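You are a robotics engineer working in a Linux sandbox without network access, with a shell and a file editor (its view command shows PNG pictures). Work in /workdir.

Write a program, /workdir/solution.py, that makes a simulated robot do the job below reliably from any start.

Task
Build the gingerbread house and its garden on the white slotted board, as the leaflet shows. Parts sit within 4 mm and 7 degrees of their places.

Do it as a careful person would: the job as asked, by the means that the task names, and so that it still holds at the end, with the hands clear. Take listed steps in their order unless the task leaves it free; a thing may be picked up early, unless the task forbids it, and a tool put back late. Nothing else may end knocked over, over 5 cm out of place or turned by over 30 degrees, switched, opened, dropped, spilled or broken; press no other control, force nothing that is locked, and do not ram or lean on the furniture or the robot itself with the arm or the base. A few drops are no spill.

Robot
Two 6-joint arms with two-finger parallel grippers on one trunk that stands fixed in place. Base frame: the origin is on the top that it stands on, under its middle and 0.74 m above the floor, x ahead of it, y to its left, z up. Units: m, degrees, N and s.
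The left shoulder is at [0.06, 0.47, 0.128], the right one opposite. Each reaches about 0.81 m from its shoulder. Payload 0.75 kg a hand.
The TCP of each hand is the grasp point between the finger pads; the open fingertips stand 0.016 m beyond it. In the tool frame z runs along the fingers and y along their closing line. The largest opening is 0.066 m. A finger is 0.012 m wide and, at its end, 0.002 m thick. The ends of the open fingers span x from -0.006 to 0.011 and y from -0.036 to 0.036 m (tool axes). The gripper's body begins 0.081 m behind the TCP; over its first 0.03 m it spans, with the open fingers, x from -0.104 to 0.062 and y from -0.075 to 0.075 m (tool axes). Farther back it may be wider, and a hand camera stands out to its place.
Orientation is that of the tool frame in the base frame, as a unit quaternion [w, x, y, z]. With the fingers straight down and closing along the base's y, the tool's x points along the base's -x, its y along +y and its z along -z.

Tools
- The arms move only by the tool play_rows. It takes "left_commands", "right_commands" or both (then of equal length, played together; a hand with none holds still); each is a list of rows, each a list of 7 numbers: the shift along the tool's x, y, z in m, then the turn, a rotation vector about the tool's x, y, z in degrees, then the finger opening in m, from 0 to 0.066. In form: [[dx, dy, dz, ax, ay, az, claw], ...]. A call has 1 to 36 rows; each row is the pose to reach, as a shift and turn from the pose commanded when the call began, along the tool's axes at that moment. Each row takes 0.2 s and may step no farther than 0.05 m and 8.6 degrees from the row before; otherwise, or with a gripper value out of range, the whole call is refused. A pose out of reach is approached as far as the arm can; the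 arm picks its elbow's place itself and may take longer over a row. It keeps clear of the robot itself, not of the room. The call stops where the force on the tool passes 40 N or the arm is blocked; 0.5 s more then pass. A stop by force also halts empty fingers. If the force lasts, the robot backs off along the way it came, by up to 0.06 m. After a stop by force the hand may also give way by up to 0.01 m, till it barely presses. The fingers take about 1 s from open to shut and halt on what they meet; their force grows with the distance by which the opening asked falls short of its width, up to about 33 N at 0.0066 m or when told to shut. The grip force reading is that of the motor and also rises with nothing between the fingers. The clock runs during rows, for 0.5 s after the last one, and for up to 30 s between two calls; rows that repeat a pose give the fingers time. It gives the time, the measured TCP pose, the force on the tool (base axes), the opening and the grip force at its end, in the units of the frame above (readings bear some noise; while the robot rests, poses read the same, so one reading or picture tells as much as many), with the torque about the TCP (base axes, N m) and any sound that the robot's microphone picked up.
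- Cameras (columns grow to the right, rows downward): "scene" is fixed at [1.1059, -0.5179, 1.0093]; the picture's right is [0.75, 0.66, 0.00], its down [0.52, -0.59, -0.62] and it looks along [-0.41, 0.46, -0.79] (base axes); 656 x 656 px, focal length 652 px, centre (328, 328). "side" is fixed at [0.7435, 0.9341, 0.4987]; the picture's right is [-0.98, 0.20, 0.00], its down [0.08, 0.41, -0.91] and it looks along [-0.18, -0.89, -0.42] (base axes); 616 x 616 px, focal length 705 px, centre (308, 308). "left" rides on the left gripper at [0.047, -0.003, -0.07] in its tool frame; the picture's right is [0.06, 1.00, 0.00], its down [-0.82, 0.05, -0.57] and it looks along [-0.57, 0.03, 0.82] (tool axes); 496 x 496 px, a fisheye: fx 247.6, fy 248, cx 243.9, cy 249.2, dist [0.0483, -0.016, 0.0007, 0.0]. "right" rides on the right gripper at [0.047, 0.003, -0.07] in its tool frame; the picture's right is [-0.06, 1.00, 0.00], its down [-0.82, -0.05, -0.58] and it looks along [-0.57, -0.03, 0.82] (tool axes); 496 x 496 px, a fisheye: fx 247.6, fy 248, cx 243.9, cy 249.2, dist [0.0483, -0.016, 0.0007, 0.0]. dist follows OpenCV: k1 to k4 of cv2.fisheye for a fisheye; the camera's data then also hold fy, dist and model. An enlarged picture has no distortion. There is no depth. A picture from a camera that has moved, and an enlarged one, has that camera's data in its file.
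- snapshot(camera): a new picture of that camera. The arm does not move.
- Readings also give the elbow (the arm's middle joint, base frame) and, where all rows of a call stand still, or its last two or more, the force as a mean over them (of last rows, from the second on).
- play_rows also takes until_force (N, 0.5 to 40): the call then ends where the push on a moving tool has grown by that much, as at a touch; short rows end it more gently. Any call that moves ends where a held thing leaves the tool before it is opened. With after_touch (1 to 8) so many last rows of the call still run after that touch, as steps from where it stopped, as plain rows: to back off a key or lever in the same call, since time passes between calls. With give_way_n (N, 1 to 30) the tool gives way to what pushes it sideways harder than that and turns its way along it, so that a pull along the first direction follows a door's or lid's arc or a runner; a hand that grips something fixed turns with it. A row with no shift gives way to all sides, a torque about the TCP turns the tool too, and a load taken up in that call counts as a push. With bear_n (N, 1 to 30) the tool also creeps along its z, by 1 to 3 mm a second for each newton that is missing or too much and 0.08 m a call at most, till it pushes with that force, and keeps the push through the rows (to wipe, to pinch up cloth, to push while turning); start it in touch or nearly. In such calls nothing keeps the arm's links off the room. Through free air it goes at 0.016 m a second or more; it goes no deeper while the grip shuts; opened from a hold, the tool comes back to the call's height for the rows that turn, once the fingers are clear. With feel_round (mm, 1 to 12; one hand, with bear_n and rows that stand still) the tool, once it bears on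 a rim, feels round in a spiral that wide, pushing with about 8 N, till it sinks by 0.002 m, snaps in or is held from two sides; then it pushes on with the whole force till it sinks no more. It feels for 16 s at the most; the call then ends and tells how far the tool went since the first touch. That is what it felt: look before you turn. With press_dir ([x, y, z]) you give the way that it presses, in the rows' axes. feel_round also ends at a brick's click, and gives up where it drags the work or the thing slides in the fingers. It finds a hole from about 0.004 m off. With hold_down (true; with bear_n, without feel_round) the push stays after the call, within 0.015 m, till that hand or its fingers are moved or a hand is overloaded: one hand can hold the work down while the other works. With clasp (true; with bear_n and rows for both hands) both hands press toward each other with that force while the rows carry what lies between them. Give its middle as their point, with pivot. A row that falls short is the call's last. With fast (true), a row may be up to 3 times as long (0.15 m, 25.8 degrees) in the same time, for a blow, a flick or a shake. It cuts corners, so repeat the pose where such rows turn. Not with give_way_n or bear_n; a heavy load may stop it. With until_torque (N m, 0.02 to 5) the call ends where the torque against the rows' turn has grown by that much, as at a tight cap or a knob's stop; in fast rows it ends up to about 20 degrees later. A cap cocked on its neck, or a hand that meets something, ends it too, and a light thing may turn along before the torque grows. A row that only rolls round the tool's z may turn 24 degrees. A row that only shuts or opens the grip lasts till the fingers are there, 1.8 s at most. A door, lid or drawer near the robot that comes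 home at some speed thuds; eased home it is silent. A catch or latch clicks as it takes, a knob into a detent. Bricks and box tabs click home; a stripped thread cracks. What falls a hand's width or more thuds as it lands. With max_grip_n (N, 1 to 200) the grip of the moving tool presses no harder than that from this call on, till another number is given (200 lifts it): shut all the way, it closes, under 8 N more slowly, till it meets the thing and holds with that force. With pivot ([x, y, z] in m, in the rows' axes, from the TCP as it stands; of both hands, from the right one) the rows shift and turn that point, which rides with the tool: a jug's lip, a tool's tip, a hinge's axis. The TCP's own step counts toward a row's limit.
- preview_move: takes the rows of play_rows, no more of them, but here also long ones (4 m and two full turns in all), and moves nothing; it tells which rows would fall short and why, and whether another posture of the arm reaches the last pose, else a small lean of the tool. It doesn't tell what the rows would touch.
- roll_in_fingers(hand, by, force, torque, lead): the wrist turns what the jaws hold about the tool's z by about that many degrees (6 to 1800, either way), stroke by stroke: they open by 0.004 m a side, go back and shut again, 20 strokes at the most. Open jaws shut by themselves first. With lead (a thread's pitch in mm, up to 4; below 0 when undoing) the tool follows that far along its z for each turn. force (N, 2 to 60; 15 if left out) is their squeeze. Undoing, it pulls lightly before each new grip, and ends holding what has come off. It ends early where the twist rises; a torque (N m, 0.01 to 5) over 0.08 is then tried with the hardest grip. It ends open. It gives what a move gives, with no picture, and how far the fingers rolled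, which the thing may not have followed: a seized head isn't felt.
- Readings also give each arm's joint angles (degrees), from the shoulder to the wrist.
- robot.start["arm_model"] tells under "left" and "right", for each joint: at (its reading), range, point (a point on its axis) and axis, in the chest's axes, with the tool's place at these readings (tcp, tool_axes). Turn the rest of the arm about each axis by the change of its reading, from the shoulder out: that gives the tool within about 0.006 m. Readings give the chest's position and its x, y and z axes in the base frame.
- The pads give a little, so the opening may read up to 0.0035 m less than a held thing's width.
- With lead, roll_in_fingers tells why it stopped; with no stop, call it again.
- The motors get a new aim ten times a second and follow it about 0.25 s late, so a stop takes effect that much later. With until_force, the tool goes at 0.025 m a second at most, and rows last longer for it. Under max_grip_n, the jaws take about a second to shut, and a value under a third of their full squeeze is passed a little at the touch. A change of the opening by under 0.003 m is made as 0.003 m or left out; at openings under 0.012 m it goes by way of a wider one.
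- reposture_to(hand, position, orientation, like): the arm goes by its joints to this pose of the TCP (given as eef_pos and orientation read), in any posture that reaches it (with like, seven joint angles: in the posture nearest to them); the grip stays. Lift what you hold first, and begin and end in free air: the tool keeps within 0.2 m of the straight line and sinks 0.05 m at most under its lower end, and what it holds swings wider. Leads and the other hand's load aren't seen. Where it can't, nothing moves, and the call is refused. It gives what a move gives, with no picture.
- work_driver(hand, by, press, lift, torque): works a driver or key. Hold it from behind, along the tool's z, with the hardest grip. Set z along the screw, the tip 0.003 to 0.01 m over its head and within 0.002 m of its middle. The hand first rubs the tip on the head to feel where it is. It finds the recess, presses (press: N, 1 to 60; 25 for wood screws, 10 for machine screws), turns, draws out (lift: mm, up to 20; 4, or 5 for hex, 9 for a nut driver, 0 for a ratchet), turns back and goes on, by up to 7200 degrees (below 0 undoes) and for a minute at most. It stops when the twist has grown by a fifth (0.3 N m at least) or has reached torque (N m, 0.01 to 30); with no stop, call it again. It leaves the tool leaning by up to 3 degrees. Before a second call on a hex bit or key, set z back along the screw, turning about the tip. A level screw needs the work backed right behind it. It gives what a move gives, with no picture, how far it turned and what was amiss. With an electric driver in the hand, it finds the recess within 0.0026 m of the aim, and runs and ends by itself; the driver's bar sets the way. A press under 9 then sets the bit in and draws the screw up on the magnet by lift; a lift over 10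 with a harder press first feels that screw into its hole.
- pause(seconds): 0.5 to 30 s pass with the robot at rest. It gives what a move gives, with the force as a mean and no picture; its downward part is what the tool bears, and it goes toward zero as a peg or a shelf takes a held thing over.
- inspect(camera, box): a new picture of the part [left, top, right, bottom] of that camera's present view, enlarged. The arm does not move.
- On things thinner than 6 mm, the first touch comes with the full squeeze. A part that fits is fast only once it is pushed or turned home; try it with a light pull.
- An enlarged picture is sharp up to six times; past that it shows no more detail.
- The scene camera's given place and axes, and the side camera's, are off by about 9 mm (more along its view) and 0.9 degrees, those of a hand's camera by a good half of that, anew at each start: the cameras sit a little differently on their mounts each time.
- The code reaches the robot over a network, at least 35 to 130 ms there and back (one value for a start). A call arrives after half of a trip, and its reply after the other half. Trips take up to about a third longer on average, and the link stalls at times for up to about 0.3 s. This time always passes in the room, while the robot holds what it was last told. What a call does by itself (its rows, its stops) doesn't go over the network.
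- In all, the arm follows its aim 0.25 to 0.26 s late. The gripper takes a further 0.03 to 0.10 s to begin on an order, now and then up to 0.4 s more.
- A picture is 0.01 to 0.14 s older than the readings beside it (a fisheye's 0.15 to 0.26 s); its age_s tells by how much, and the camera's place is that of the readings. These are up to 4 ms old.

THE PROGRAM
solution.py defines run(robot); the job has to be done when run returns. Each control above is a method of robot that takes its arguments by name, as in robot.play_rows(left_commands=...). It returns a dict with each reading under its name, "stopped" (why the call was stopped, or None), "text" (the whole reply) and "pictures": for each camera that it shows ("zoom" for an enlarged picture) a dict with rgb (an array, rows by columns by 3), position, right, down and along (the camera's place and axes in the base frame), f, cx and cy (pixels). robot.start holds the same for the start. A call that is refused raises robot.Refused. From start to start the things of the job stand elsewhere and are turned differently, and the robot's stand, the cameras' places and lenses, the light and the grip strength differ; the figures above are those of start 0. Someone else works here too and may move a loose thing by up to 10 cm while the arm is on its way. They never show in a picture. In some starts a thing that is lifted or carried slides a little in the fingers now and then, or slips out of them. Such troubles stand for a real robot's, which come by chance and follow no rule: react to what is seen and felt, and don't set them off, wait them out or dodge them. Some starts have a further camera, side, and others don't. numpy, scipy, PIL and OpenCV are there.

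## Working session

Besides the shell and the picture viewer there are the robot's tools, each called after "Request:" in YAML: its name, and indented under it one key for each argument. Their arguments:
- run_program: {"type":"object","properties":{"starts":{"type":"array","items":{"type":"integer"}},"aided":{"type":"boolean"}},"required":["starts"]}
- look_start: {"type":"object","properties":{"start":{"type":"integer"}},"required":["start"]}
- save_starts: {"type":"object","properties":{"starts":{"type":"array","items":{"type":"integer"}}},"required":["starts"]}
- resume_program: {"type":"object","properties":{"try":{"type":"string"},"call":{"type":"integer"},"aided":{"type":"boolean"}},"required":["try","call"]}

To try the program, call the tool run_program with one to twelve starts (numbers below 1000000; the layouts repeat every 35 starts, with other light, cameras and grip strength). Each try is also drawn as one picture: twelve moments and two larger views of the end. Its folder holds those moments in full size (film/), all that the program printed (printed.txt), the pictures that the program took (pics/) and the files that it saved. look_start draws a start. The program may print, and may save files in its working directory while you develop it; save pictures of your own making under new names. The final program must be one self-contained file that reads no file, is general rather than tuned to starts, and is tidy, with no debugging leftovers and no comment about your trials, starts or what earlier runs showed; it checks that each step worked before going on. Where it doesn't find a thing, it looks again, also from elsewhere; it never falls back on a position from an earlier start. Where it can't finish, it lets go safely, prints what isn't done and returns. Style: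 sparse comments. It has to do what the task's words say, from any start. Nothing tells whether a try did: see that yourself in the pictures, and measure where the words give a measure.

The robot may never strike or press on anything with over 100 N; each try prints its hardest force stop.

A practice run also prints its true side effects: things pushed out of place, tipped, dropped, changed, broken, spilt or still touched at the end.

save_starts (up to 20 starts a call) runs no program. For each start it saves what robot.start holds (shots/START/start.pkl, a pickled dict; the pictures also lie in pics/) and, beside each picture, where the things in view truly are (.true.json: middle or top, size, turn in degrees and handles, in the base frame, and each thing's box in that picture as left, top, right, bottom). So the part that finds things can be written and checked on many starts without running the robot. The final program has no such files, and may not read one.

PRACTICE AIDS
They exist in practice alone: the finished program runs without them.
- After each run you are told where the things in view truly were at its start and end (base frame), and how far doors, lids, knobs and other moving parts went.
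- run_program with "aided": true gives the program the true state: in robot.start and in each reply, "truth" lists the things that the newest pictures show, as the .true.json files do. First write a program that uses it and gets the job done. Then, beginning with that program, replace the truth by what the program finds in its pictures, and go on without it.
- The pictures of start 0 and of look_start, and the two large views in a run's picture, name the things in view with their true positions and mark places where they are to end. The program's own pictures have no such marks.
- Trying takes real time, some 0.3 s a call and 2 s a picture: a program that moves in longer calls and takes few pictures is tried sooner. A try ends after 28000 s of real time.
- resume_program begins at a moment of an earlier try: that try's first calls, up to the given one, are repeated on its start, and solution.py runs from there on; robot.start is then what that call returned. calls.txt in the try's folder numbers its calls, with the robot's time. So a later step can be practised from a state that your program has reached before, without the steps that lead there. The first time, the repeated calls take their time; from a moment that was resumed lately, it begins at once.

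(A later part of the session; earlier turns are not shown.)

```bash
cd /workdir && cat src/g_hands.py
```

```text
# ---------------------------------------------------------------- picking and placing

# How far a part sinks into its place from the first touch.
SUNK = {'roof': 6, 'ridge': 26, 'chimney': 13, 'pointed tree': 70}


class Hands(World):
    """Picks things up and fits them."""

    def plan(self, arm, part, goals, extra=0., care=1.):
        """The best way to one of these goals: its cost, the tool's pose on the part, the width gripped, and the goal."""
        tools, widths, costs = grasps(part.kind)
        turns, here = symmetries(part.kind), Stance(arm, part.kind, part.T[None], self.things)
        there = Stance(arm, part.kind, goals, self.others(part), SUNK.get(part.kind, 14) + 25, np.isfinite(here.cost.min(1)))
        there.cost += np.repeat(np.broadcast_to(extra, len(goals)), len(turns))
        cost, g, i, j = choose(care * costs + self.whim(len(costs)), here, there)
        return cost, turns[i] @ tools[g], widths[g], there.poses[j] @ inv(turns[i])

    def resting_places(self, arm, part):
        """Poses in which the part would lie still on the table, clear of everything and of the ways of the bases."""
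        others = self.others(part) + self.lanes
        grid = np.array([(x, y * arm.side, 10) for x in range(230, 601, 10) for y in range(0, 521, 10)], float)
        free = np.min([b.distance(grid) for b in others], 0)
        merit = np.minimum(free, 65) - .4 * np.maximum(np.abs(norm((grid - arm.base[:3, 3])[:, :2], axis=1) - 390) - 120, 0)
        merit -= .02 * norm(grid - part.centre, axis=1)
        if part.kind in LOLLIPOPS:
            attitudes = [turn(1, rad(80.3))]
        else:
            attitudes = rests(part.kind)[:3 if part.kind == 'chimney' else 1]
        poses = []
        for _ in range(4):
            spot = grid[merit.argmax()]
            merit[norm(grid - spot, axis=1) < 60] = -np.inf
            for R, yaw in itertools.product(attitudes, range(0, 360, 30)):
                T = at(*spot[:2], 0, yaw) @ R @ shift(*-part.shape.centre)
                poses.append(shift(z=-apply(T, part.shape.corners)[:, 2].min()) @ T)
        poses = np.array(poses)
        return poses[clearance(part.shape, poses, others, 20, table=False) > 16]

    def detour(self, arm, part, goals=None):
        """Plans to put the part down where it can be taken anew, and adds the cost of going on to the goals from there."""
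        others, costs, best = self.others(part), grasps(part.kind)[2], (np.inf,)
        stations = [(self.table, self.resting_places(arm, part), .3, 0)] if part.kind not in TAB else []
        if goals is not None:
            onward = costs + Stance(arm, part.kind, goals, others).by_grasp()
            stations += [(rack, np.array(self.seats(rack, part.kind)), 1, 3) for rack in self.named(*RACK_SEATS)]
        for base, seats, care, toll in stations:
            if len(seats):
                again = Stance(arm, part.kind, base.T @ seats, others, wanted=costs < 6)
                rest = 25 + again.by_pose(costs, len(seats))
                if goals is not None:
                    rest = np.minimum(rest, again.by_pose(onward, len(seats)))
                best = min(best, (*self.plan(arm, part, base.T @ seats, rest + toll, care), base), key=lambda b: b[0])
        return best

    def set_aside(self, arm, part, plan):
        log('ASIDE', part.kind, plan[0], *plan[1:] and (plan[4].kind, apply(plan[3], part.shape.centre), 'tilt', np.degrees(np.arccos(-plan[1][2, 2])), apply(plan[1], PAD)))  #D
        if plan[0] == np.inf:
            raise Interrupted('the %s cannot be set aside' % part.kind)
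        _, tool, width, pose, base = plan
        self.pick(arm, part, tool, width)
        (self.lay if base is self.table else self.fit_in)(arm, base, (inv(base.T) @ pose)[None])

    def fetch(self, arm, part, base, seats):
        """Takes the part so that it can go to one of these seats on the base, after putting it down elsewhere if need be."""
        for toll in (1, 4, 9, np.inf):
            if arm.held is part:
                return
            cost, tool, width, _ = self.plan(arm, part, base.T @ seats)
            detour = self.detour(arm, part, base.T @ seats) if cost > 6 + toll else (np.inf,)
            log('FETCH', part.kind, cost, detour[0], apply(tool, PAD), 'tilt', np.degrees(np.arccos(-tool[2, 2])))  #D
            if detour[0] + toll < cost:
                self.set_aside(arm, part, detour)
            elif cost < np.inf:
                return self.pick(arm, part, tool, width)
            else:
                break
        raise Interrupted('the %s cannot be brought to its place' % part.kind)

    def destination(self, arm, base, seats):
        """The seat, with the part turned one way or another, that suits best as the part sits in the hand."""
        part = arm.held
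        seats = (seats[:, None] @ symmetries(part.kind)).reshape(-1, 4, 4)
        T = base.T @ seats @ inv(part.rel)
        q = arm.joints(np.stack([T, T @ shift(z=-18), T @ shift(z=-45), shift(z=SUNK.get(part.kind, 14) + 25) @ T], 1))
        cost = strain(q, rad(3)).max(1) + 20 * (np.ptp(q[..., 5], axis=1) > 3) + .4 * norm(q[:, 0] - arm.q, axis=1)
        best = np.argsort(cost)[:min(30, np.isfinite(cost).sum())]
        if len(best):
            free = room(arm, q[best, :3].reshape(-1, 6), self.others(part), gape(arm.width), 9).reshape(-1, 3).min(1)
            cost = cost[best] + np.where(free < (.5 if part.kind in SUNK else -2.5), np.inf, ((9 - free) / 3.5) ** 2)
            if cost.min() < np.inf:
                return seats[best[cost.argmin()]]
        raise Awkward('the %s sits badly in the hand' % part.kind)

    def pick(self, arm, part, tool, width):
        back = max(0, tool[:3, 2] @ tool[:3, 3] - (part.shape.corners @ tool[:3, 2]).min()) + 30
        back = next(b for b in (back, .7 * back, 25) if b == 25 or np.isfinite(strain(arm.joints(part.T @ tool @ shift(z=-b - 20)))))
        self.travel(arm, arm.joints(part.T @ tool @ shift(z=-back - 20)), gape(width))
        arm.move(part.T @ tool @ shift(z=-back))
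        self.loosen(part)
        expected, near = part.T, [self.glance(arm)]
        fit = self.verify(near + [self.zoom(part.centre, 170)] if part.shape.ball else near, part)
        if not fit.sound or fit.share(part, views=near) < max(.55 * bool(part.shape.ball) - .08 * self.setbacks, .3):
            raise Missing(part)
        far, turned = apart(expected @ tool, part.T @ tool)
        if (far > 12 or turned > rad(12)) and room(arm, arm.joints(part.T @ tool)[None], self.things, gape(width), 3)[0] < 0:
            raise Interrupted('the %s has moved' % part.kind)
        for _ in range(3):
            arm.move(part.T @ tool @ shift(z=-14), part.T @ tool)
            if norm(apply(arm.tool.T, PAD) - apply(part.T @ tool, PAD)) < 2.2:
                break
            log('  again', tw(inv(part.T @ tool) @ arm.tool.T))  #D
        arm.grip(0)
        log('  gripped', arm.width, arm.reply[arm.name + '_grasp_force'], tw(inv(part.T @ tool) @ arm.tool.T))  #D
        if not .8 * width - 2.5 < arm.width < width + 4:
            arm.grip(gape(width))
            arm.move(arm.tool.T @ shift(z=-back))
            raise Missing(part)
        error = to_twist(shift(*-PAD) @ inv(arm.tool.T) @ part.T @ tool @ shift(*PAD))
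        part.parent, part.rel = arm.tool, about(PAD, from_twist(error * [1, 0, 1, 0, 1, 0])) @ inv(tool)
        arm.held, part.cov = part, np.zeros((6, 6))
        arm.carry(shift(z=36) @ part.T)

    def measure(self, arm):
        """Finds how the held part sits in the hand."""
        part = arm.held
        part.doubt(*(1.5, .2, 1.5, 3, 5, 3) if part.shape.ball else (2, .2, 2.5, .7, 3, .7), frame=arm.tool.T @ shift(*PAD))
        fit = self.verify([self.glance(arm), self.zoom(part.centre, 170)], part)
        if not fit.sound:
            raise Interrupted('the pictures do not show what is expected')
        if part.kind == 'chimney':
            self.tell_sides(part, fit.views)
        return fit

    def display(self, arm):
        """Lifts and turns the held part so that the fixed camera sees it well."""
        part, choices = arm.held, [(0, raised(arm, arm.q, 70))]
        poses = [shift(z=z) @ about(part.centre, turn(2, rad(a))) @ arm.tool.T for z in (70, 110) for a in range(-90, 91, 30)]
        for q in arm.joints(np.array(poses)):
            if np.isfinite(strain(q)) and room(arm, q[None], self.others(part), arm.width, 12, part)[0] > 10:
                arm.tool.T = arm.poses(q)[2]
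                facing = abs(part.T[:3, 1] @ unit(self.scene.T[:3, 3] - part.centre)) if part.kind in TAB else 1
                shown = len(self.whole.edges(part, self.things + arm.fingers + arm.palm, .5))
                choices.append((shown * (min(facing, .4) + .2) / (4 + strain(q) + norm(q - arm.q)), q))
        arm.locate(arm.q)
        self.travel(arm, max(choices, key=lambda c: c[0])[1])

    def hover(self, arm, pose, exact=True):
        """Brings the held part to a pose and measures how it sits in the hand; tells if that is as expected."""
        def approach():
            above = arm.joints(shift(z=22) @ pose() @ inv(part.rel))
            if apart(part.T, pose())[0] > 45 or apart(part.T, pose())[1] > rad(25):
                self.travel(arm, above if np.isfinite(strain(above)) else raised(arm, arm.joints(pose() @ inv(part.rel)), 22))
            arm.carry(pose())

        def as_expected():
            far, turned = apart(expected, part.rel)
            return far < 7 and turned < rad(9) if exact else far < 12 and turned < rad(25)

        part, expected = arm.held, arm.held.rel
        approach()
        fit = self.measure(arm)
        confirmed = fit.seen(part, views=fit.views[1:]) > 40 and fit.share(part, views=fit.views[1:]) > .4
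        if fit.share(part) > .3 and (confirmed or apart(expected, part.rel)[0] < 3.5 or not exact):
            return as_expected()
        log('  display', apart(expected, part.rel)[0], fit.seen(part, views=fit.views[1:]), fit.share(part, views=fit.views[1:]))  #D
        part.rel = expected
        self.display(arm)
        if self.measure(arm).share(part) < .3:
            raise Awkward('the %s is not to be made out in the hand' % part.kind)
        if not as_expected():
            return False
        approach()
        return self.verify([self.glance(arm)]).sound

    def release(self, arm, parent, seat=None):
        """Lets go, backs off, and looks how the part has come to rest."""
        part = arm.held
        arm.relax()
        part.attach(parent)
        arm.held = None
        arm.grip(gape(arm.width))
        arm.move(arm.tool.T @ shift(z=-18), arm.tool.T @ shift(z=-45))
        if seat is None:
            part.doubt(2, 2, 2, 2, 2, 2)
        else:
            part.rel, part.cov = seat, spread(.5, .5, 1.5, 0, 0, 0)
            self.loosen(part)
        fit = self.observe([self.glance(arm), self.zoom(part.centre, 200)], part)
        if fit.sound and fit.seen(part) > 20 and fit.share(part) < .25:
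            raise Missing(part)

    def lay(self, arm, base, seats):
        """Sets the held part down on the table or on top of a base."""
        def pose(height):
            return shift(z=height) @ base.T @ seat

        part = arm.held
        for _ in range(4):
            try:
                seat = self.destination(arm, base, seats)
            except Awkward:
                base, seats = self.table, self.resting_places(arm, part)
                seat = self.destination(arm, base, seats)
            if self.hover(arm, lambda: pose(14), exact=False):
                break
        else:
            raise Awkward('the %s does not stay still in the hand' % part.kind)
        arm.carry(pose(3), pace=5)
        arm.carry(pose(-2), pace=3, touching=True)
        self.release(arm, None)
        self.lodge(part)

    def slot_in(self, arm, base, seat, attempt):
        """Lowers one corner of the tab, slides it across until it drops into the slot, then brings the rest in."""
        part, half, depth = arm.held, TAB[arm.held.kind], base.shape.high[2] - seat[2, 3]
        lean, wide = min(rad(9), 3.5 / half), min(attempt, 2)

        def pose(inset, aside, height, k=1.):
            corner = shift(end * (half - inset), side * aside, depth + height)
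            return base.T @ seat @ corner @ turn(1, end * lean * k) @ shift(-end * half)

        def corner():
            return apply(inv(base.T @ seat) @ part.T, (end * half, 0, 0)) - (end * half, 0, depth)

        ways, outward = [], np.sign(((base.T @ seat)[:3, 3] - arm.base[:3, 3]) @ (base.T @ seat)[:3, :3])
        for end, side in itertools.product((1, -1), repeat=2):
            q = arm.joints(np.array([pose(3, 10, 14), pose(3, 5, -5), pose(3, -5, -5)]) @ inv(part.rel))
            free = room(arm, q[:1], self.others(part), arm.width, 8, part)[0]
            cost = strain(q).max() + ((8 - free) / 3) ** 2 - .2 * end * outward[0] + .1 * side * outward[1]
            ways.append((cost, end, side))
        ways = [way for way in sorted(ways) if way[0] <= min(ways)[0] + 4]
        _, end, side = ways[attempt % len(ways)]
        if not self.hover(arm, lambda: pose(3, 10, 14)):
            return False
        arm.carry(pose(3 + wide, 2.5 + wide, 7), pose(3 + wide, 2.5 + wide, 2.5), pace=5)
        log('  above', corner(), end, side)  #D
        sweep = [pose(3 + wide, 2.5 + wide, -4), pose(3 + wide, -4 - wide, -5)] + [pose(3, 5 + wide, -7)] * (attempt > 0)
        arm.carry(*sweep, pose(3, 0, -7.5), pose(-3, 0, -10), pace=1.6, touching=True)
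        log('  swept', corner(), arm.reply[arm.name + '_wrist_force'])  #D
        aside = corner()[1] * side
        if -6.5 < corner()[2] < -2.7:
            arm.carry(pose(-4.5, aside, -8, .35), pose(2, aside, -9.5, .2), pose(-2, aside, -11, .15), pace=2, touching=True)
            log('  rocked', corner(), arm.reply[arm.name + '_wrist_force'])  #D
        if corner()[2] < -5:
            arm.carry(pose(-2, aside, -depth, 0), pose(0, aside, -depth - 7, 0), pace=4, touching=True)
            log('  pressed', corner(), arm.reply[arm.name + '_wrist_force'])  #D
            if corner()[2] < 3.5 - depth:
                return True
        arm.relax()
        arm.carry(shift(z=12 - corner()[2]) @ part.T)
        return False

    def sink_in(self, arm, base, seat, attempt):
        """Lowers the part straight into a place whose chamfers guide it, trying a little aside if it catches."""
        part = arm.held
        sunk = SUNK.get(part.kind, BOARD_TOP - FLOOR) if base.kind == 'board' else 17

        def pose(height, x=0., y=0.):
            return base.T @ seat @ shift(x, y, height)

        def place():
            return (inv(base.T @ seat) @ part.T)[:3, 3]

        def wiggle(caught, depth):
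            if part.kind == 'ridge':
                # A gable may lean outward, and has to be fetched with the notch.
                height = min(caught, 2) - 4
                for end in (1, -1, 1):
                    arm.carry(pose(height, 4.5 * end), pace=2.5, touching=True, force=3 * end * pose(0)[:3, 0])
                    log('  fetched', place(), arm.reply[arm.name + '_wrist_force'])  #D
            else:
                height, (wide, deep) = caught - 3, (4.5, 2) if part.kind == 'chimney' else (3, 3)
                ring = [pose(height, wide * np.cos(a), deep * np.sin(a)) for a in np.arange(0, 9, .785)]
                arm.carry(pose(height), *ring, pace=2.5, touching=True)
            arm.carry(pose(height), pose(depth), pace=2.5, touching=True)

        def press():
            while True:
                x, y, z = place()
                depth = z - 15 if z > 13 else -4
                arm.carry(pose(depth, x / 2, y / 2), pace=5, touching=True)
                log('  pressed', depth, place(), arm.reply[arm.name + '_wrist_force'])  #D
                caught = place()[2]
                # The ridge can swing in the fingers, so its depth does not tell whether it has caught.
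                free = depth + 8 if z > 13 else -np.inf if part.kind == 'ridge' else .3
                if free < caught < min(sunk - 5, 12):
                    wiggle(caught, depth)
                    log('  wiggled', place(), arm.reply[arm.name + '_wrist_force'])  #D
                if z <= 13 or place()[2] > depth + 8:
                    return place()[2] < min(1.5 + .7 * attempt, 4)

        if not self.hover(arm, lambda: pose(sunk + (20 if part.shape.ball else 12))):
            return False
        for tap, aside in enumerate((0, .9, 1.3), 3 * attempt):
            aim = aside * np.array([np.cos(2.4 * tap), np.sin(2.4 * tap)])
            for _ in range(3):
                arm.carry(pose(sunk + 8, *aim), pose(sunk + 3, *aim), pace=4)
                log('  above', aim, place(), tw(inv(base.T @ seat) @ part.T)[3:])  #D
                if norm(place()[:2] - aim) < 1.2:
                    break
            arm.carry(pose(sunk - 6, *aim), pace=2.5, touching=True)
            log('  touched', place(), arm.reply[arm.name + '_wrist_force'])  #D
            if place()[2] < sunk - 3.5:
                if press():
                    return True
                break
        arm.relax()
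        arm.carry(shift(z=sunk + 10 - place()[2]) @ part.T)
        return False

    def roof_on(self, arm, base, seat, attempt):
        """Lays the roof on the gables a little too high, and slides it down to their lugs."""
        part, uphill, along, touch = arm.held, np.sign(seat[2, 1]), 0., 0.

        def pose(up, height):
            return base.T @ seat @ shift(along, uphill * up, touch + height)

        if not self.hover(arm, lambda: pose(5, 20)):
            return False
        for _ in range(3):
            arm.carry(pose(3.5, 9), pose(3.5, 4), pace=5)
            log('  above', tw(inv(base.T @ seat) @ part.T), uphill)  #D
            arm.carry(pose(3.5, -1.5), pose(-1.5, -2), pace=2, touching=True)
            log('  laid', tw(inv(base.T @ seat) @ part.T), arm.reply[arm.name + '_wrist_force'])  #D
            off = (inv(base.T @ seat) @ part.T)[:3, 3]
            if abs(off[0]) < 1.3 + .2 * attempt and norm(off) < 4.5:
                return True
            if 1 < off[2] - touch and off[2] < 3.5:
                touch = off[2]
            else:
                along -= .6 * off[0]
            arm.carry(part.T @ shift(0, uphill * 3, 6), pace=5)
        return False

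    def fit_in(self, arm, base, seats):
        """Puts the held part into one of these seats and lets go."""
        part = arm.held
        slotted = part.kind in TAB and (part.kind not in SUNK or base.kind != 'board')
        way = self.slot_in if slotted else self.roof_on if part.kind == 'roof' else self.sink_in
        for attempt in range(6):
            seat = self.destination(arm, base, seats)
            if way(arm, base, seat, attempt):
                self.release(arm, base, None if part.kind == 'roof' else seat)
                log('RESULT', part.kind, tw(inv(seat) @ part.rel), attempt)  #D
                return
        raise Awkward('the %s does not go in' % part.kind)
```

```bash
cd /workdir && cat src/i_job.py src/h_push.py
```

```text
# ---------------------------------------------------------------- the job

# A rack whose middle lies no farther to the side than the arms' feet stays on the table.
OUTERMOST = 520


class Job(Pusher):
    """Goes through the leaflet's steps. Neither arm reaches the whole board, so the board is slid to each in turn."""

    def __init__(self, robot):
        super().__init__(robot)
        self.built, self.home, self.racks, self.benches, self.berths, self.unseen = {}, {}, {}, {}, {}, []

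    def persist(self, action, *args):
        """Carries an action out; after a trouble it takes stock and tries again."""
        trouble = None
        for self.setbacks in range(7):
            try:
                if trouble:
                    self.recover(trouble)
                return action(*args)
            except (Interrupted, self.robot.Refused, np.linalg.LinAlgError) as error:
                trouble = error
                troubled(self, action, trouble)  #D
        raise Failed(trouble)

    def recover(self, trouble):
        if isinstance(trouble, Missing):
            self.lose(trouble.args[0])
        for arm in self.arms.values():
            if arm.held:
                arm.grip(0)
                if arm.width < 3:
                    self.lose(arm.held)
                    arm.held = None
            elif arm.width > 3 and arm.reply[arm.name + '_grasp_force'] > 5:
                arm.grip(gape(arm.width))
            self.disengage(arm)
            self.withdraw(arm)
        self.take_stock()
        for arm in self.arms.values():
            if arm.held and isinstance(trouble, Awkward):
                self.stow(arm.held)

    def take_stock(self, closer=()):
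        """Finds what has moved, and strikes off the steps whose parts turn up away from their places."""
        self.audit(closer)
        self.hunt(self.lost)
        board, self.unseen = self.named('board')[0], [part for part in self.built.values() if part in self.lost]
        for i, part in list(self.built.items()):
            far, turned = astray(part, board.T @ STEPS[i][1])
            if part in self.things and (far > 7 or turned > rad(15)):
                log('UNBUILT', part.kind, far, np.degrees(turned))  #D
                del self.built[i]
                continue
            if part in self.lost:
                self.regain(part)
            part.parent, part.rel = board, STEPS[i][1]

    def bench(self, arm, rack, steps):
        """The nearest place for the board at which this arm can do these steps with reach to spare."""
        board, leaflet = self.named('board')[0], self.named('leaflet')
        (x0, y0), square = board.T[:2, 3], at(0, 0, 0, 90 * round(yaw_of(board.T) / rad(90)))
        farthest = OUTERMOST - rack.shape.high[1] - 30 - apply(square, board.shape.corners)[:, 1].max()
        best = (np.inf, None)
        for y in arm.side * np.arange(farthest, 100, -20)[::-1]:
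            for x in np.arange(min(max(425, x0 - .45 * abs(y - y0)), 555), 560, 5):
                place = shift(x, y) @ square
                way = np.array([blend(board.T, place, k) for k in np.linspace(.3, 1, 8)])
                if clearance(board.shape, way, leaflet, 20, table=False).min() > 12:
                    break
            T = shift(*18 * unit((place - arm.base)[:2, 3])) @ place
            things, worst = [Body('board', T)] + leaflet + [Body(k, T @ S) for k, S in STEPS], 0
            for i in steps:
                kind, S = STEPS[i]
                costs = grasps(kind)[2]
                stance = Stance(arm, kind, (T @ S)[None], things[:i + 1 + len(leaflet)], SUNK.get(kind, 14) + 25, costs < 4)
                worst = max(worst, choose(costs, stance)[0])
                if worst == np.inf:
                    break
            best = min(best, (min(worst, 99) - abs(y) / 1000, place), key=lambda b: b[0])
            if worst < 5.6:
                break
        log('bench', arm.name, best[0], tw(best[1]))  #D
        return best[1]

    def berth(self, arm, rack):
        """Where the rack leaves room for the board at this arm's bench."""
        edge = (apply(self.benches[arm], SHAPES['board'].corners)[:, 1] * arm.side).max()
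        dy = arm.side * max(min(edge + 38 + rack.shape.high[1], OUTERMOST) - arm.side * rack.T[1, 3], 0)
        x = np.clip(465, rack.T[0, 3] - .4 * abs(dy), rack.T[0, 3] + .2 * abs(dy))
        return at(x, rack.T[1, 3] + dy, 0, np.degrees(yaw_of(rack.T)) * .3)

    def dock(self, arm, bearable=35):
        """Slides the board to this arm's bench. Where no finger can push it the rest of the way, it goes back and comes anew."""
        board, bench, rack = self.named('board')[0], self.benches[arm], self.racks[arm]
        self.slide(rack, self.berths[rack], 25)
        self.slide(board, bench, 15)
        for back in (shift(.3 * (bench - board.T)[0, 3], -130 * arm.side) @ bench, self.benches[self.fellow(arm)]):
            if miss(board.T, bench) > bearable:
                self.slide(board, back, 30)
                self.slide(board, bench, 15)

    def open_steps(self, steps=range(len(STEPS))):
        return [i for i in steps if i not in self.built]

    def sits(self, part, seat):
        far, turned = astray(part, self.named('board')[0].T @ seat)
        if part.kind == 'ridge' and (far > 4 or abs(part.T[2, 0]) > rad(2)):
            return False
        return far < 3 and turned < rad(6) if part.kind == 'roof' else far < 6 and turned < rad(12)

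    def scrutinise(self, arm, part, seat):
        """Looks from two sides at a part that is in or near its seat, and tells whether it sits."""
        before, views, fits = part.T, [], []
        for _ in range(2):
            views += self.peer(arm, part.centre, views, 200)
        views.append(self.zoom(part.centre, 200))
        part.T, part.cov = self.named('board')[0].T @ seat, spread(1.5, 1.5, 2, 1, 1, 1)
        self.loosen(part)
        fit = self.observe(views, part)
        if not fit.sound or fit.share(part) < .4:
            part.T = before
        elif part.kind == 'ridge':
            # A ridge that rides on one gable looks much like one that lies in both, so each case gets a fit of its own.
            for end, slid in ((0, 0), (1, 0), (1, 3), (-1, 0), (-1, -3)):
                part.T = self.named('board')[0].T @ seat @ shift(slid, 0, 3 * abs(end)) @ turn(1, rad(3.8 * end))
                fit = Fit(views, [part], {part: spread(1.3, .8, .3, 3, .15, .7)}, self.things, spacing=2.).refine()
                fits.append((fit.count([part])[2], part.T))
            part.T = max(fits, key=lambda f: f[0])[1]
            log('RIDGE', *[(round(s), tw(inv(self.named('board')[0].T @ seat) @ T)[[0, 2, 4]]) for s, T in fits])  #D
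        return self.sits(part, seat)

    def step(self, arm, steps):
        i = self.open_steps(steps)[0]
        board, rack, (kind, seat) = self.named('board')[0], self.racks[arm], STEPS[i]
        bearable = 35 if self.setbacks < 3 else 18
        if miss(board.T, self.benches[arm]) > bearable or miss(rack.T, self.berths[rack]) > bearable + 15:
            self.dock(arm, bearable)
        self.give_way(arm)
        if kind == 'chimney' and self.setbacks and not self.scrutinise(arm, self.built[i - 1], STEPS[i - 1][1]):
            del self.built[i - 1]
            return
        if arm.held and arm.held.kind != kind:
            self.stow(arm.held)
        parts = [p for p in self.named(kind) if p not in self.built.values()]
        if not parts:
            raise Interrupted('no %s is to be found' % kind)
        goals = (board.T @ seat)[None]
        part = arm.held or min(parts, key=lambda p: (p.parent is not board, parts[1:] and self.plan(arm, p, goals)[0]))
        if arm.held or astray(part, goals[0])[0] > 12 or not self.scrutinise(arm, part, seat):
            self.fetch(arm, part, board, seat[None])
            self.fit_in(arm, board, seat[None])
            if not (self.scrutinise(arm, part, seat) if kind == 'ridge' else self.sits(part, seat)):
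                raise Interrupted('the %s is not in its place' % kind)
        part.parent, part.rel, self.built[i] = board, seat, part
        checkpoint(self, 'step%d' % i)  #D

    def crept(self, allowed):
        """The roofs that lie farther than this from their seats along the ridge, each with its seat."""
        roofs = [(part, STEPS[i][1]) for i, part in self.built.items() if part.kind == 'roof' and part not in self.unseen]
        return [(roof, seat) for roof, seat in roofs if abs((inv(seat) @ roof.rel)[0, 3]) > allowed]

    def centre_roof(self, roof, seat):
        """Slides the roof along the ridge by its knob. One finger does it as the hand closes, while the other stays clear."""
        board, (tools, _, costs), plans = roof.parent, grasps('roof'), []
        costs = costs + np.where(np.abs(tools[:, 0, 1]) > .95, self.whim(len(costs)), np.inf)
        others = self.others(roof) + [Body('roof', board.T @ seat)]
        for arm in self.arms.values():
            stance = Stance(arm, 'roof', (board.T @ seat @ shift(z=3))[None], others, 0, costs < np.inf)
            cost, g, j = choose(costs, stance)
            plans.append((cost, arm, inv(board.T) @ stance.poses[j] @ tools[g]))
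        cost, arm, tool = min(plans, key=lambda plan: plan[0])
        log('CENTRE', tw(inv(seat) @ roof.rel), arm.name, cost, tw(inv(seat) @ tool @ DOWN)[3:])  #D
        if cost == np.inf:
            return
        self.give_way(arm)
        self.travel(arm, arm.joints(board.T @ tool @ shift(z=-45)), 46)
        for nudges in range(4):
            arm.move(board.T @ tool @ shift(z=-30))
            arm.grip(46)
            roof.doubt(2.5, .5, .3, .3, .3, .5)
            if not self.verify([self.glance(arm)], roof).sound:
                raise Interrupted('the roof is not to be seen')
            log('  creep', tw(inv(seat) @ roof.rel))  #D
            creep = (inv(seat) @ roof.rel)[0, 3]
            if abs(creep) < 1.5 or nudges == 3:
                break
            side = np.sign(creep * seat[:3, 0] @ tool[:3, 1])
            for _ in range(3):
                arm.move(*[board.T @ tool @ shift(0, -3.5 * side, z) for z in (-14, 0)])
                _, aside, deeper = apply(inv(board.T @ tool) @ arm.tool.T, PAD) - PAD
                if abs(aside * side + 3.5) < 1 and deeper < 2.5:
                    break
            arm.grip(max(20 - 2 * aside * side, 25))
            log('  centred', side, aside, tw(inv(board.T @ tool) @ arm.tool.T), arm.width, arm.reply[arm.name + '_grasp_force'])  #D
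            arm.grip(38)
            roof.rel = seat
        arm.move(board.T @ tool @ shift(z=-45))
        self.withdraw(arm)

    def inspect(self, arm, allowed=2.2):
        """Looks at the work from two sides and from the fixed camera, and centres the roofs if they have crept."""
        board, views = self.named('board')[0], []
        self.give_way(arm)
        for _ in range(2):
            views += self.peer(arm, apply(board.T, (0, -25, 40)), views)
        self.withdraw(arm)
        self.take_stock(views)
        roofs = [roof for roof, _ in self.crept(-1)]
        for roof in roofs:
            roof.cov = spread(4, .5, .3, .3, .3, .5)
        self.observe(views + [self.zoom(apply(board.T @ HOUSE, 90 * UP), 200)], *roofs)
        log('ROOFS', [tw(inv(seat) @ roof.rel)[:3] for roof, seat in self.crept(-1)])  #D
        for roof, seat in self.crept(allowed):
            self.centre_roof(roof, seat)

    def build(self, arm, steps):
        self.persist(self.dock, arm)
        if steps is GARDEN:
            self.lanes = []
            self.persist(self.inspect, arm)
        checkpoint(self, 'bench_' + arm.name)  #D
        for _ in range(2 * len(steps)):
            if not self.open_steps(steps):
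                return
            self.persist(self.step, arm, steps)
            if not self.open_steps(steps):
                self.persist(self.inspect, arm)
        raise Failed('parts do not stay in their places')

    def make_room(self):
        """Chooses a bench for each arm, and slides the racks aside."""
        right, left = self.arms['right'], self.arms['left']
        board, house, garden = [self.named(k)[0] for k in BASES]
        self.racks = {left: garden, right: house}
        self.benches = {right: self.bench(right, house, BUILDING), left: self.bench(left, garden, GARDEN)}
        self.berths = {rack: self.berth(arm, rack) for arm, rack in self.racks.items()}
        ways = [(rack, rack.T, T) for rack, T in self.berths.items()]
        ways += [(board, T, self.benches[right]) for T in (board.T, self.benches[left])]
        self.lanes = [Body(base.kind, blend(start, end, k)) for base, start, end in ways for k in (0, .25, .5, .75, 1)]
        for rack, T in self.berths.items():
            self.persist(self.slide, rack, T, 22)

    def put_back(self):
        for base in [self.named(k)[0] for k in BASES]:
            turned = wrap(yaw_of(base.T) - yaw_of(self.home[base]))
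            self.persist(self.slide, base, self.home[base] @ turn(2, np.clip(turned, -rad(8), rad(8))), 25)
        for arm in self.arms.values():
            self.persist(self.withdraw, arm)

    def work(self):
        if not self.things:  #D
            self.survey()  #I
            self.home = {b: b.T for b in self.named(*BASES)}  #I
            checkpoint(self, 'survey')  #D
        for _ in range(3):
            if _ or not self.benches:  #D
                self.make_room()  #I
            if self.open_steps(BUILDING):
                self.build(self.arms['right'], BUILDING)
            self.build(self.arms['left'], GARDEN)
            checkpoint(self, 'built')  #D
            self.put_back()
            self.persist(self.inspect, self.arms['left'], 2.6)
            log('DONE', self.open_steps(), [round(float(miss(b.T, self.home[b]))) for b in self.home])  #D
            if not self.open_steps() and not self.crept(3):
                return

    def wind_up(self):
        """Puts down what is held, and leaves the table as orderly as it can."""
        for arm in self.arms.values():
            with contextlib.suppress(Failed):
                if arm.held:
                    self.persist(lambda: arm.held and self.stow(arm.held))
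                self.persist(self.withdraw, arm)
        with contextlib.suppress(Failed):
            if self.home:
                self.put_back()

    def report(self):
        undone = [STEPS[i][0] for i in self.open_steps()] + ['%s (not seen in its place)' % part.kind for part in self.unseen]
        undone += ['centring a roof' for _ in self.crept(4)]
        undone += ['putting the %s back' % b.kind for b, T in self.home.items() if apart(b.T, T)[0] > 45 or apart(b.T, T)[1] > rad(27)]
        print('Not done: ' + ', '.join(undone) if undone else 'The house and its garden are built.')


def run(robot):
    job = Job(robot)
    try:
        job.work()
    except (Failed, Interrupted) as reason:
        print('Stopped because %s.' % reason)
        job.wind_up()
    job.report()


# ---------------------------------------------------------------- sliding the board and the racks

def slid(base, contacts, strokes, steps=10):
    """The poses that a base goes through while each of these points on it is pushed along its stroke."""
    reach = .55 * np.sqrt(4 * np.prod(base.shape.high[:2]))
    centre, yaw, poses = np.tile(base.T[:2, 3], (len(contacts), 1)), np.full(len(contacts), yaw_of(base.T)), []
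    for k in range(steps):
        r, d = contacts + strokes * (k + .5) / steps - centre - strokes / steps / 2, strokes / steps
        v = (reach ** 2 * d + r * np.sum(r * d, 1)[:, None]) / (reach ** 2 + np.sum(r * r, 1))[:, None]
        centre, yaw = centre + v, yaw + (r[:, 0] * v[:, 1] - r[:, 1] * v[:, 0]) / reach ** 2
        poses.append(turn(2, yaw))
        poses[-1][:, :2, 3] = centre
    return np.stack(poses, 1)


def miss(poses, goal):
    turned = wrap(np.arctan2(poses[..., 1, 0], poses[..., 0, 0]) - yaw_of(goal))
    return np.hypot(norm(poses[..., :2, 3] - goal[:2, 3], axis=-1), 150 * turned)


@functools.lru_cache(None)
def nudges(top):
    """Poses of the shut hand that touch a side face of this height, which stands at x = 0 facing -x, and their costs.

    A finger whose shank bears on the upper edge is firm: it can push aslant, where a fingertip would slip.
    """
    tips = np.vstack([finger.edges[:, :3] for finger in FINGERS])
    rows = []
    for forward, aside, roll in itertools.product((-25, -12, 0, 14, 30, 45), (-45, -32, -17, 0, 17, 32, 45), (0, 90, 180, 270)):
        T = turn(0, rad(aside)) @ turn(1, rad(-forward)) @ turn(2, rad(roll)) @ DOWN
        T = shift(z=top / 2 - 2.5 - apply(T, tips)[:, 2].min()) @ T
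        low = apply(T, tips)
        if forward > -20 or roll == 180:
            rows.append((shift(-low[low[:, 2] < top, 0].max(), -apply(T, PAD)[1]) @ T,
                         (min(forward - 5, 35) / 22) ** 2 + (aside / 30) ** 2, forward < (20 if roll % 180 else 5)))
    return [np.array(column) for column in zip(*rows)]


class Pusher(Hands):
    """Slides the bases over the table with a fingertip."""

    def strokes(self, base, goal, widest):
        """Straight pushes that bring the base near the goal, best first: cost, contact frame on the base, stroke."""
        half, rows = base.shape.high, []
        far = norm(goal[:2, 3] - base.T[:2, 3])
        for k, along, slant, length in itertools.product(range(4), np.linspace(-.7, .7, 15), range(-widest, widest + 1, 3), (.85, 1, 1.15)):
            frame = turn(2, k * np.pi / 2) @ shift(-half[k % 2], along * half[1 - k % 2])
            stroke = (base.T @ frame @ turn(2, rad(slant)))[:2, 0] * max(far, 15) * length
            if stroke @ (goal[:2, 3] - base.T[:2, 3]) > 0:
                rows.append((abs(slant) / 10, frame, stroke))
        costs, frames, strokes = map(np.array, zip(*rows))
        poses = slid(base, (base.T @ frames)[:, :2, 3], strokes)
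        costs = costs + miss(poses[:, -1], goal)
        fixed, chosen = self.named('leaflet', *[k for k in BASES if k != base.kind]), []

        def gap(T):
            return min(clearance(base.shape, T, fixed, 8, table=False))

        need = min(gap(base.T[None]) - 3, 4)
        for i in np.argsort(costs)[:600]:
            if costs[i] < miss(base.T, goal) - 3 and all(norm(frames[i, :2, 3] - c[1][:2, 3]) > 5 for c in chosen) and gap(poses[i]) > need:
                chosen.append((costs[i], frames[i], strokes[i]))
                if len(chosen) == 9:
                    break
        return chosen

    def plan_push(self, base, goal):
        tools, costs, firm = nudges(base.shape.high[2])
        riders = self.riders(base)
        if base.kind == 'board' and any(b.kind == 'roof' for b in riders):
            # The fingers' narrow edges make the board judder more than a finger's back, and judder shifts the roofs.
            costs = costs + 4 * (np.abs(tools[:, 1, 1]) > np.abs(tools[:, 1, 0]))
        bases = [b for b in self.named(*BASES) if b is not base]
        best = (np.inf,)
        options = [(*s, costs + np.where(firm == (widest > 3), 0, np.inf)) for widest in (24, 3) for s in self.strokes(base, goal, widest)]
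        for cost, frame, stroke, costs in options:
            for arm in self.arms.values():
                T = base.T @ frame @ shift(-2) @ tools
                ways = [T @ shift(z=-55)] + [shift(*stroke * k) @ T for k in (0, .35, .7, 1)] + [shift(*stroke, 45) @ T]
                q = arm.joints(np.stack(ways, 1))
                total = cost / 5 + costs + self.whim(len(costs)) + strain(q).max(1) + 20 * (np.ptp(q[..., 5], axis=1) > 3)
                order = np.argsort(total)[:40]
                order = order[total[order] < best[0]]
                if not len(order):
                    continue
                near = room(arm, q[order, :2].reshape(-1, 6), [b for b in riders if b is not base], 0, 12, table=False).reshape(-1, 2).min(1)
                rest = room(arm, q[order].reshape(-1, 6), self.others(*riders, *bases), 0, 12, table=False).reshape(-1, 6).min(1)
                squeeze = room(arm, q[order, :2].reshape(-1, 6), bases, 0, 12, table=False).reshape(-1, 2).min(1)
                free = np.minimum(near, rest)
                total = total[order] + np.where((free < 3) | (squeeze < -2.5), np.inf, ((12 - free) / 5) ** 2 + ((12 - squeeze) / 5) ** 2)
                if total.min() < best[0]:
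                    i = total.argmin()
                    best = total[i], arm, frame, tools[order[i]], stroke, max(1 + squeeze[i] / 2, 2)
        return best

    def push(self, base, arm, frame, tool, stroke, standoff):
        def start(gap):
            return base.T @ frame @ shift(-gap) @ tool

        def behind(far):
            return apply(T, PAD) + far * way - apply(arm.tool.T, PAD)

        self.give_way(arm)
        self.travel(arm, arm.joints(start(standoff) @ shift(z=-55)), 0)
        for gap in standoff + np.array([0, 4, -2]):
            arm.move(start(gap) @ shift(z=-35))
            if not self.verify([self.glance(arm)]).sound:
                raise Interrupted('the %s is not to be seen' % base.kind)
            T = start(gap)
            arm.move(T @ shift(z=-20), T @ shift(z=-15), pace=7)
            arm.move(T, pace=5, touching=True)
            log('  at edge', gap, arm.tool.T[:3, 3] - T[:3, 3], arm.reply[arm.name + '_wrist_force'])  #D
            if apply(arm.tool.T, PAD)[2] < apply(T, PAD)[2] + 4:
                break
        else:
            arm.move(T @ shift(z=-35))
            raise Interrupted('the fingertip does not get down beside the %s' % base.kind)
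        T, way, lead = start(0), np.r_[unit(stroke), 0], np.zeros(3)
        try:
            arm.move(T, pace=4, touching=True, force=4 * way - 1.5 * UP)
            # The soft arm trails and rises under the load, so each leg is led by what the last one left.
            for far in (min(norm(stroke), 25), norm(stroke), norm(stroke)):
                if behind(far) @ way > 3:
                    arm.move(shift(*far * way + lead) @ T, pace=9, touching=True, force=8 * way - 2.5 * UP)
                    lead = np.clip(lead + behind(far), (-14, -14, -5), (14, 14, 0))
                    log('  leg', far, behind(far), lead, arm.reply[arm.name + '_wrist_force'])  #D
            log('  pushed', stroke, arm.tool.T[:3, 3] - T[:3, 3], arm.reply[arm.name + '_wrist_force'])  #D
        finally:
            base.T = slid(base, (base.T @ frame)[None, :2, 3], -behind(0)[None, :2])[0, -1]
            base.doubt(5, 5, 0, 0, 0, 2.5)
            arm.relax()
            T = shift(*-4 * way) @ arm.tool.T
            arm.move(T, shift(z=20) @ T, shift(z=45) @ T @ shift(z=-10))
            for _ in range(2):
                fit = self.observe([self.glance(arm), self.overview()], base)
                if fit.sound and fit.share(*self.riders(base)) > .55:
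                    break
                base.doubt(20, 20, 0, 0, 0, 8)

    def passing(self, base, start, end):
        """The loose parts on the table, each with its clearances from the base and its load on the way between these poses."""
        way = np.array([blend(start, end, k) for k in np.linspace(0, 1, 16)]) @ inv(base.T)
        return [(part, np.min([clearance(b.shape, way @ b.T, [part], 30, table=False) for b in self.riders(base)], 0))
                for part in self.things if part.parent is None and part.kind not in BASES + ('leaflet',)]

    def stow(self, part):
        """Puts a part on its rack, or else on the table, where it is out of the way and can be taken anew."""
        garden = [kind for kind, _ in STEPS].index(part.kind) in GARDEN
        rack = self.named('garden rack' if garden else 'house rack')[0]
        arm = next((a for a in self.arms.values() if a.held is part), self.arms['left' if garden else 'right'])
        self.give_way(arm)
        if part.kind in TAB:
            seats = np.array(self.seats(rack, part.kind))
            if not len(seats):
                raise Interrupted('there is no room for the %s on its rack' % part.kind)
            self.fetch(arm, part, rack, seats)
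            return self.fit_in(arm, rack, seats)
        if not garden:
            seats = np.array([at(x, y, RACK_TOP, a) for x in range(20, 121, 10) for y in range(-120, 121, 10) for a in range(0, 180, 30)])
            free = clearance(part.shape, rack.T @ seats, self.others(part, rack), 25, table=False)
            overhang = (np.abs(apply(seats, part.shape.corners)[..., :2]) - rack.shape.high[:2]).max((1, 2))
            merit = np.where(free > 5, free - .3 * np.maximum(overhang, 0), -np.inf)
            seats = seats[np.argsort(-merit)[:min(120, np.isfinite(merit).sum()):3]]
            if len(seats) and (arm.held or self.plan(arm, part, rack.T @ seats)[0] < 15):
                self.fetch(arm, part, rack, seats)
                return self.lay(arm, rack, seats)
        if arm.held:
            return self.lay(arm, self.table, self.resting_places(arm, part))
        self.set_aside(arm, part, self.detour(arm, part))

    def slide(self, base, goal, within):
        """Clears the way and pushes the base to the goal."""
        for _ in range(7):
            if miss(base.T, goal) < within:
                return
            far = norm(goal[:2, 3] - base.T[:2, 3])
            ahead = [part for part, free in self.passing(base, base.T, goal)
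                     if free.min() < min(14, free[0] - 4) or free.min() < 4 and not part.shape.ball]
            for part in dict.fromkeys([arm.held for arm in self.arms.values() if arm.held] + ahead):
                self.stow(part)
            for count in range(int(far / 220) + 1, int(far / 60) + 2):
                cost, *push = self.plan_push(base, blend(base.T, goal, 1 / count))
                if cost < 12:
                    break
            log('PUSH', base.kind, tw(base.T), 'to', tw(goal), cost, push and (push[0].name, push[1][:2, 3], tw(push[2] @ DOWN)[3:], push[3]))  #D
            if cost == np.inf:
                return
            start = base.T
            self.push(base, *push)
            stirred = [part for part, free in self.passing(base, start, base.T) if free.min() < 4]
            stirred += [part for part in self.named(*LOLLIPOPS) if part.parent is base and part.T[2, 2] < .9]
            for part in stirred:
                self.lose(part)
            self.hunt(stirred)
```

```bash
cd /workdir && cat lg.sh && grep -n "observe" runs/030_start233/log.txt | grep -n "lollipop" | cut -c1-220 | head -60
```

```text
#!/bin/bash
# lg.sh RUN [regex] [from] [to]
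awk -v a=${3:-0} -v b=${4:-999999} '$1+0>=a && $1+0<=b' /workdir/runs/$1/log.txt | grep -v -E '^ *[0-9]+ #' | grep -E "${2:-.}" | sed -E 's/ +/ /g; s/\[ /[/g; s/ \]/]/g; s/\. / /g; s/\.\]/]/g' | cut -c1-${W:-190}
7:101: 217    observe h share 0.75 447 | tool 0.00/0 [-1.2  1.8 -0.4  0.1 -0.1  0.1] | blue lollipop 0.93/84 [-0.1  0.4  0.3  0.4  0.4  0.1] rec 9
8:116: 246    observe hs share 0.93 966 | blue lollipop 0.89/152 [ 3.6  0.4 -0.5  0.3 -3.6  0.3] rec 10
9:124: 264    observe hs share 0.93 1155 | blue lollipop 0.81/158 [ 0.3 -0.3  0.2 -0.3  0.5 -0. ] rec 11
58:605:1091    observe h share 0.78 61 | red lollipop 0.78/61 [ 1.2 -0.2 -0.8  0.4 -1.6  0. ] rec 61
59:617:1114    observe hs share 0.89 280 | red lollipop 0.89/47 [ 4.3 -3.  -0.4 -3.1 -3.6 -0.2] rec 62
60:625:1130    observe hs share 0.87 385 | red lollipop 0.75/111 [-1.1  3.4  0.4  3.1  0.9  0.2] rec 63
87:893:1696    observe h share 0.92 521 | blue lollipop 0.96/78 [ 0.4  1.5  0.2  0.4  0.6 -0.3] rec 90
88:905:1713    observe hs share 0.88 2486 | tool 0.00/0 [ 1.4 -1.4 -0.6 -0.1  0.1 -0.2] | blue lollipop 0.88/140 [-0.1 -0.6  0.3 -0.8 -0.4  0.3] rec 91
89:917:1729    observe hs share 0.88 2631 | blue lollipop 0.85/115 [-1.5  0.5 -0.2  0.2  1.9  0.4] rec 92
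90:926:1740    observe h share 0.91 675 | blue lollipop 0.88/47 [ 1.9  0.1 -0.4  0.5 -2.3  0.1] rec 93
91:938:1759    observe hs share 0.87 1628 | blue lollipop 0.56/108 [-3.7 -3.4 -2.9 -2.8  0.3  0. ] rec 94
92:957:1789    observe hs share 0.84 1633 ground 0.86 wider 1 1 3 | blue lollipop 0.44/110 [ 0.7 -3.5 -0.  -3.6 -1.8  0.2] rec 95
93:965:1809    observe hs share 0.79 1689 ground 0.81 wider 1 1 3 | blue lollipop 0.41/121 [-0.1 -3.5  0.1 -3.4 -0.9  1.6] rec 96
95:990:1850    observe hs share 0.85 1608 ground 0.87 wider 1 1 3 | blue lollipop 0.41/106 [ 2.1 -7.9  1.7 -8.6 -2.4  0.9] rec 98
96:998:1863    observe hs share 0.79 1599 ground 0.80 wider 1 1 3 | blue lollipop 0.46/116 [ 1.2 -8.4  0.1 -9.  -2.7  1.2] rec 99
97:1007:1880    observe hs share 0.86 1612 ground 0.87 wider 1 1 3 | blue lollipop 0.48/116 [1.3 0.1 1.8 0.4 0.2 1.2] rec 100
98:1024:1907    observe hs share 0.87 1628 | blue lollipop 0.52/107 [ 1.5 -6.   1.7 -6.4 -1.5  1. ] rec 101
99:1043:1937    observe hs share 0.85 1606 ground 0.86 wider 1 1 3 | blue lollipop 0.50/111 [-0.2 -4.1  0.5 -4.6 -0.1  0.7] rec 102
100:1049:1947    observe hs share 0.81 1460 | blue lollipop 0.54/111 [-0.6 -3.8  1.1 -4.1  1.   0.1] rec 103
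104:1081:1995    observe hs share 0.84 1498 ground 0.82 wider 1 20 3 | blue lollipop 0.86/106 [ 5.1 -1.   3.8 -0.1  0.  -7.6] rec 107
105:1091:2010    observe hs share 0.79 1592 ground 0.85 wider 1 1 3 | blue lollipop 0.07/130 [ -0.3  -9.3   1.7 -10.1   0.5  -0.1] rec 108
110:1128:2078    observe h share 0.98 179 | blue lollipop 0.96/79 [ 2.9  0.  -0.8 -0.5 -2.3  0.2] rec 114
111:1140:2099    observe hs share 0.89 1639 | blue lollipop 0.85/119 [-1.5  1.6  0.7  1.5  0.  -1.1] rec 115
112:1152:2115    observe hs share 0.90 1704 | blue lollipop 0.87/112 [ 0.2 -0.8 -0.3 -0.5 -0.3  0.2] rec 116
113:1161:2125    observe h share 0.87 772 | blue lollipop 0.88/48 [ 1.4  1.1 -0.4  1.2 -1.6  0.1] rec 117
114:1173:2150    observe hs share 0.87 1636 | blue lollipop 0.81/102 [-1.8  1.   0.8  1.1  2.5 -0. ] rec 118
115:1185:2168    observe hs share 0.86 1639 | blue lollipop 0.89/110 [-0.6  0.5 -0.6  0.8  3.9 -0.3] rec 119
116:1196:2183    observe h share 0.87 459 | red lollipop 0.83/81 [ 3.3  0.6 -0.6 -0.8 -2.8  0.1] rec 120
117:1208:2199    observe hs share 0.86 1562 | red lollipop 0.86/133 [-1.8  0.4  0.1  0.3  2.1 -0.4] rec 121
118:1216:2211    observe hs share 0.85 1770 | red lollipop 0.73/151 [-1.  -0.   0.2 -1.   1.2  0.1] rec 122
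119:1224:2217    observe h share 0.96 379 | red lollipop 0.96/75 [ 1.3 -0.  -0.6  0.4 -0.6  0.2] rec 123
120:1236:2237    observe hs share 0.85 1923 | red lollipop 0.87/137 [-1.  -0.   0.6 -0.2 -0.3 -0.3] rec 124
121:1248:2252    observe hs share 0.82 1999 | red lollipop 0.85/123 [ 0.6 -0.1 -0.4 -2.6 -2.4  0.1] rec 125
122:1259:2261    observe h share 0.84 424 | green lollipop 0.88/73 [ 4.2  1.6 -0.   0.2 -4.  -0.1] rec 126
123:1271:2285    observe hs share 0.86 1503 | green lollipop 0.92/78 [-1.3 -1.5 -0.4 -1.7  0.9  0.3] rec 127
124:1279:2296    observe hs share 0.86 1751 | green lollipop 0.76/130 [ 0.7 -0.8 -0.6 -2.2  0.   0.2] rec 128
125:1287:2304    observe h share 0.98 485 | green lollipop 0.96/78 [ 0.5  0.3 -0.   0.3  0.4 -0.3] rec 129
126:1299:2317    observe hs share 0.82 2376 | green lollipop 0.86/134 [ 0.2 -0.5 -0.3 -0.6 -1.2 -0.6] rec 130
127:1311:2332    observe hs share 0.82 2483 | green lollipop 0.79/120 [-0.2 -0.2 -0.5 -0.8  0.1 -0. ] rec 131
144:1454:2505    observe shhsss share 0.89 6917 | red lollipop 0.89/112 [ 0.3  0.5 -0.1  3.1  0.1  0.1] rec 148
145:1457:2508    observe shhsss share 0.90 6904 | blue lollipop 0.92/89 [-2.5 -3.   0.1 -6.8  2.  -0.2] rec 149
161:1592:2617    observe shhsss share 0.88 7774 | red lollipop 0.87/108 [0.1 0.8 0.  3.5 2.6 0.2] rec 165
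162:1595:2621    observe shhsss share 0.89 7777 | blue lollipop 0.92/93 [ -4.5  -7.8   1.  -11.3   1.5   0. ] rec 166
```

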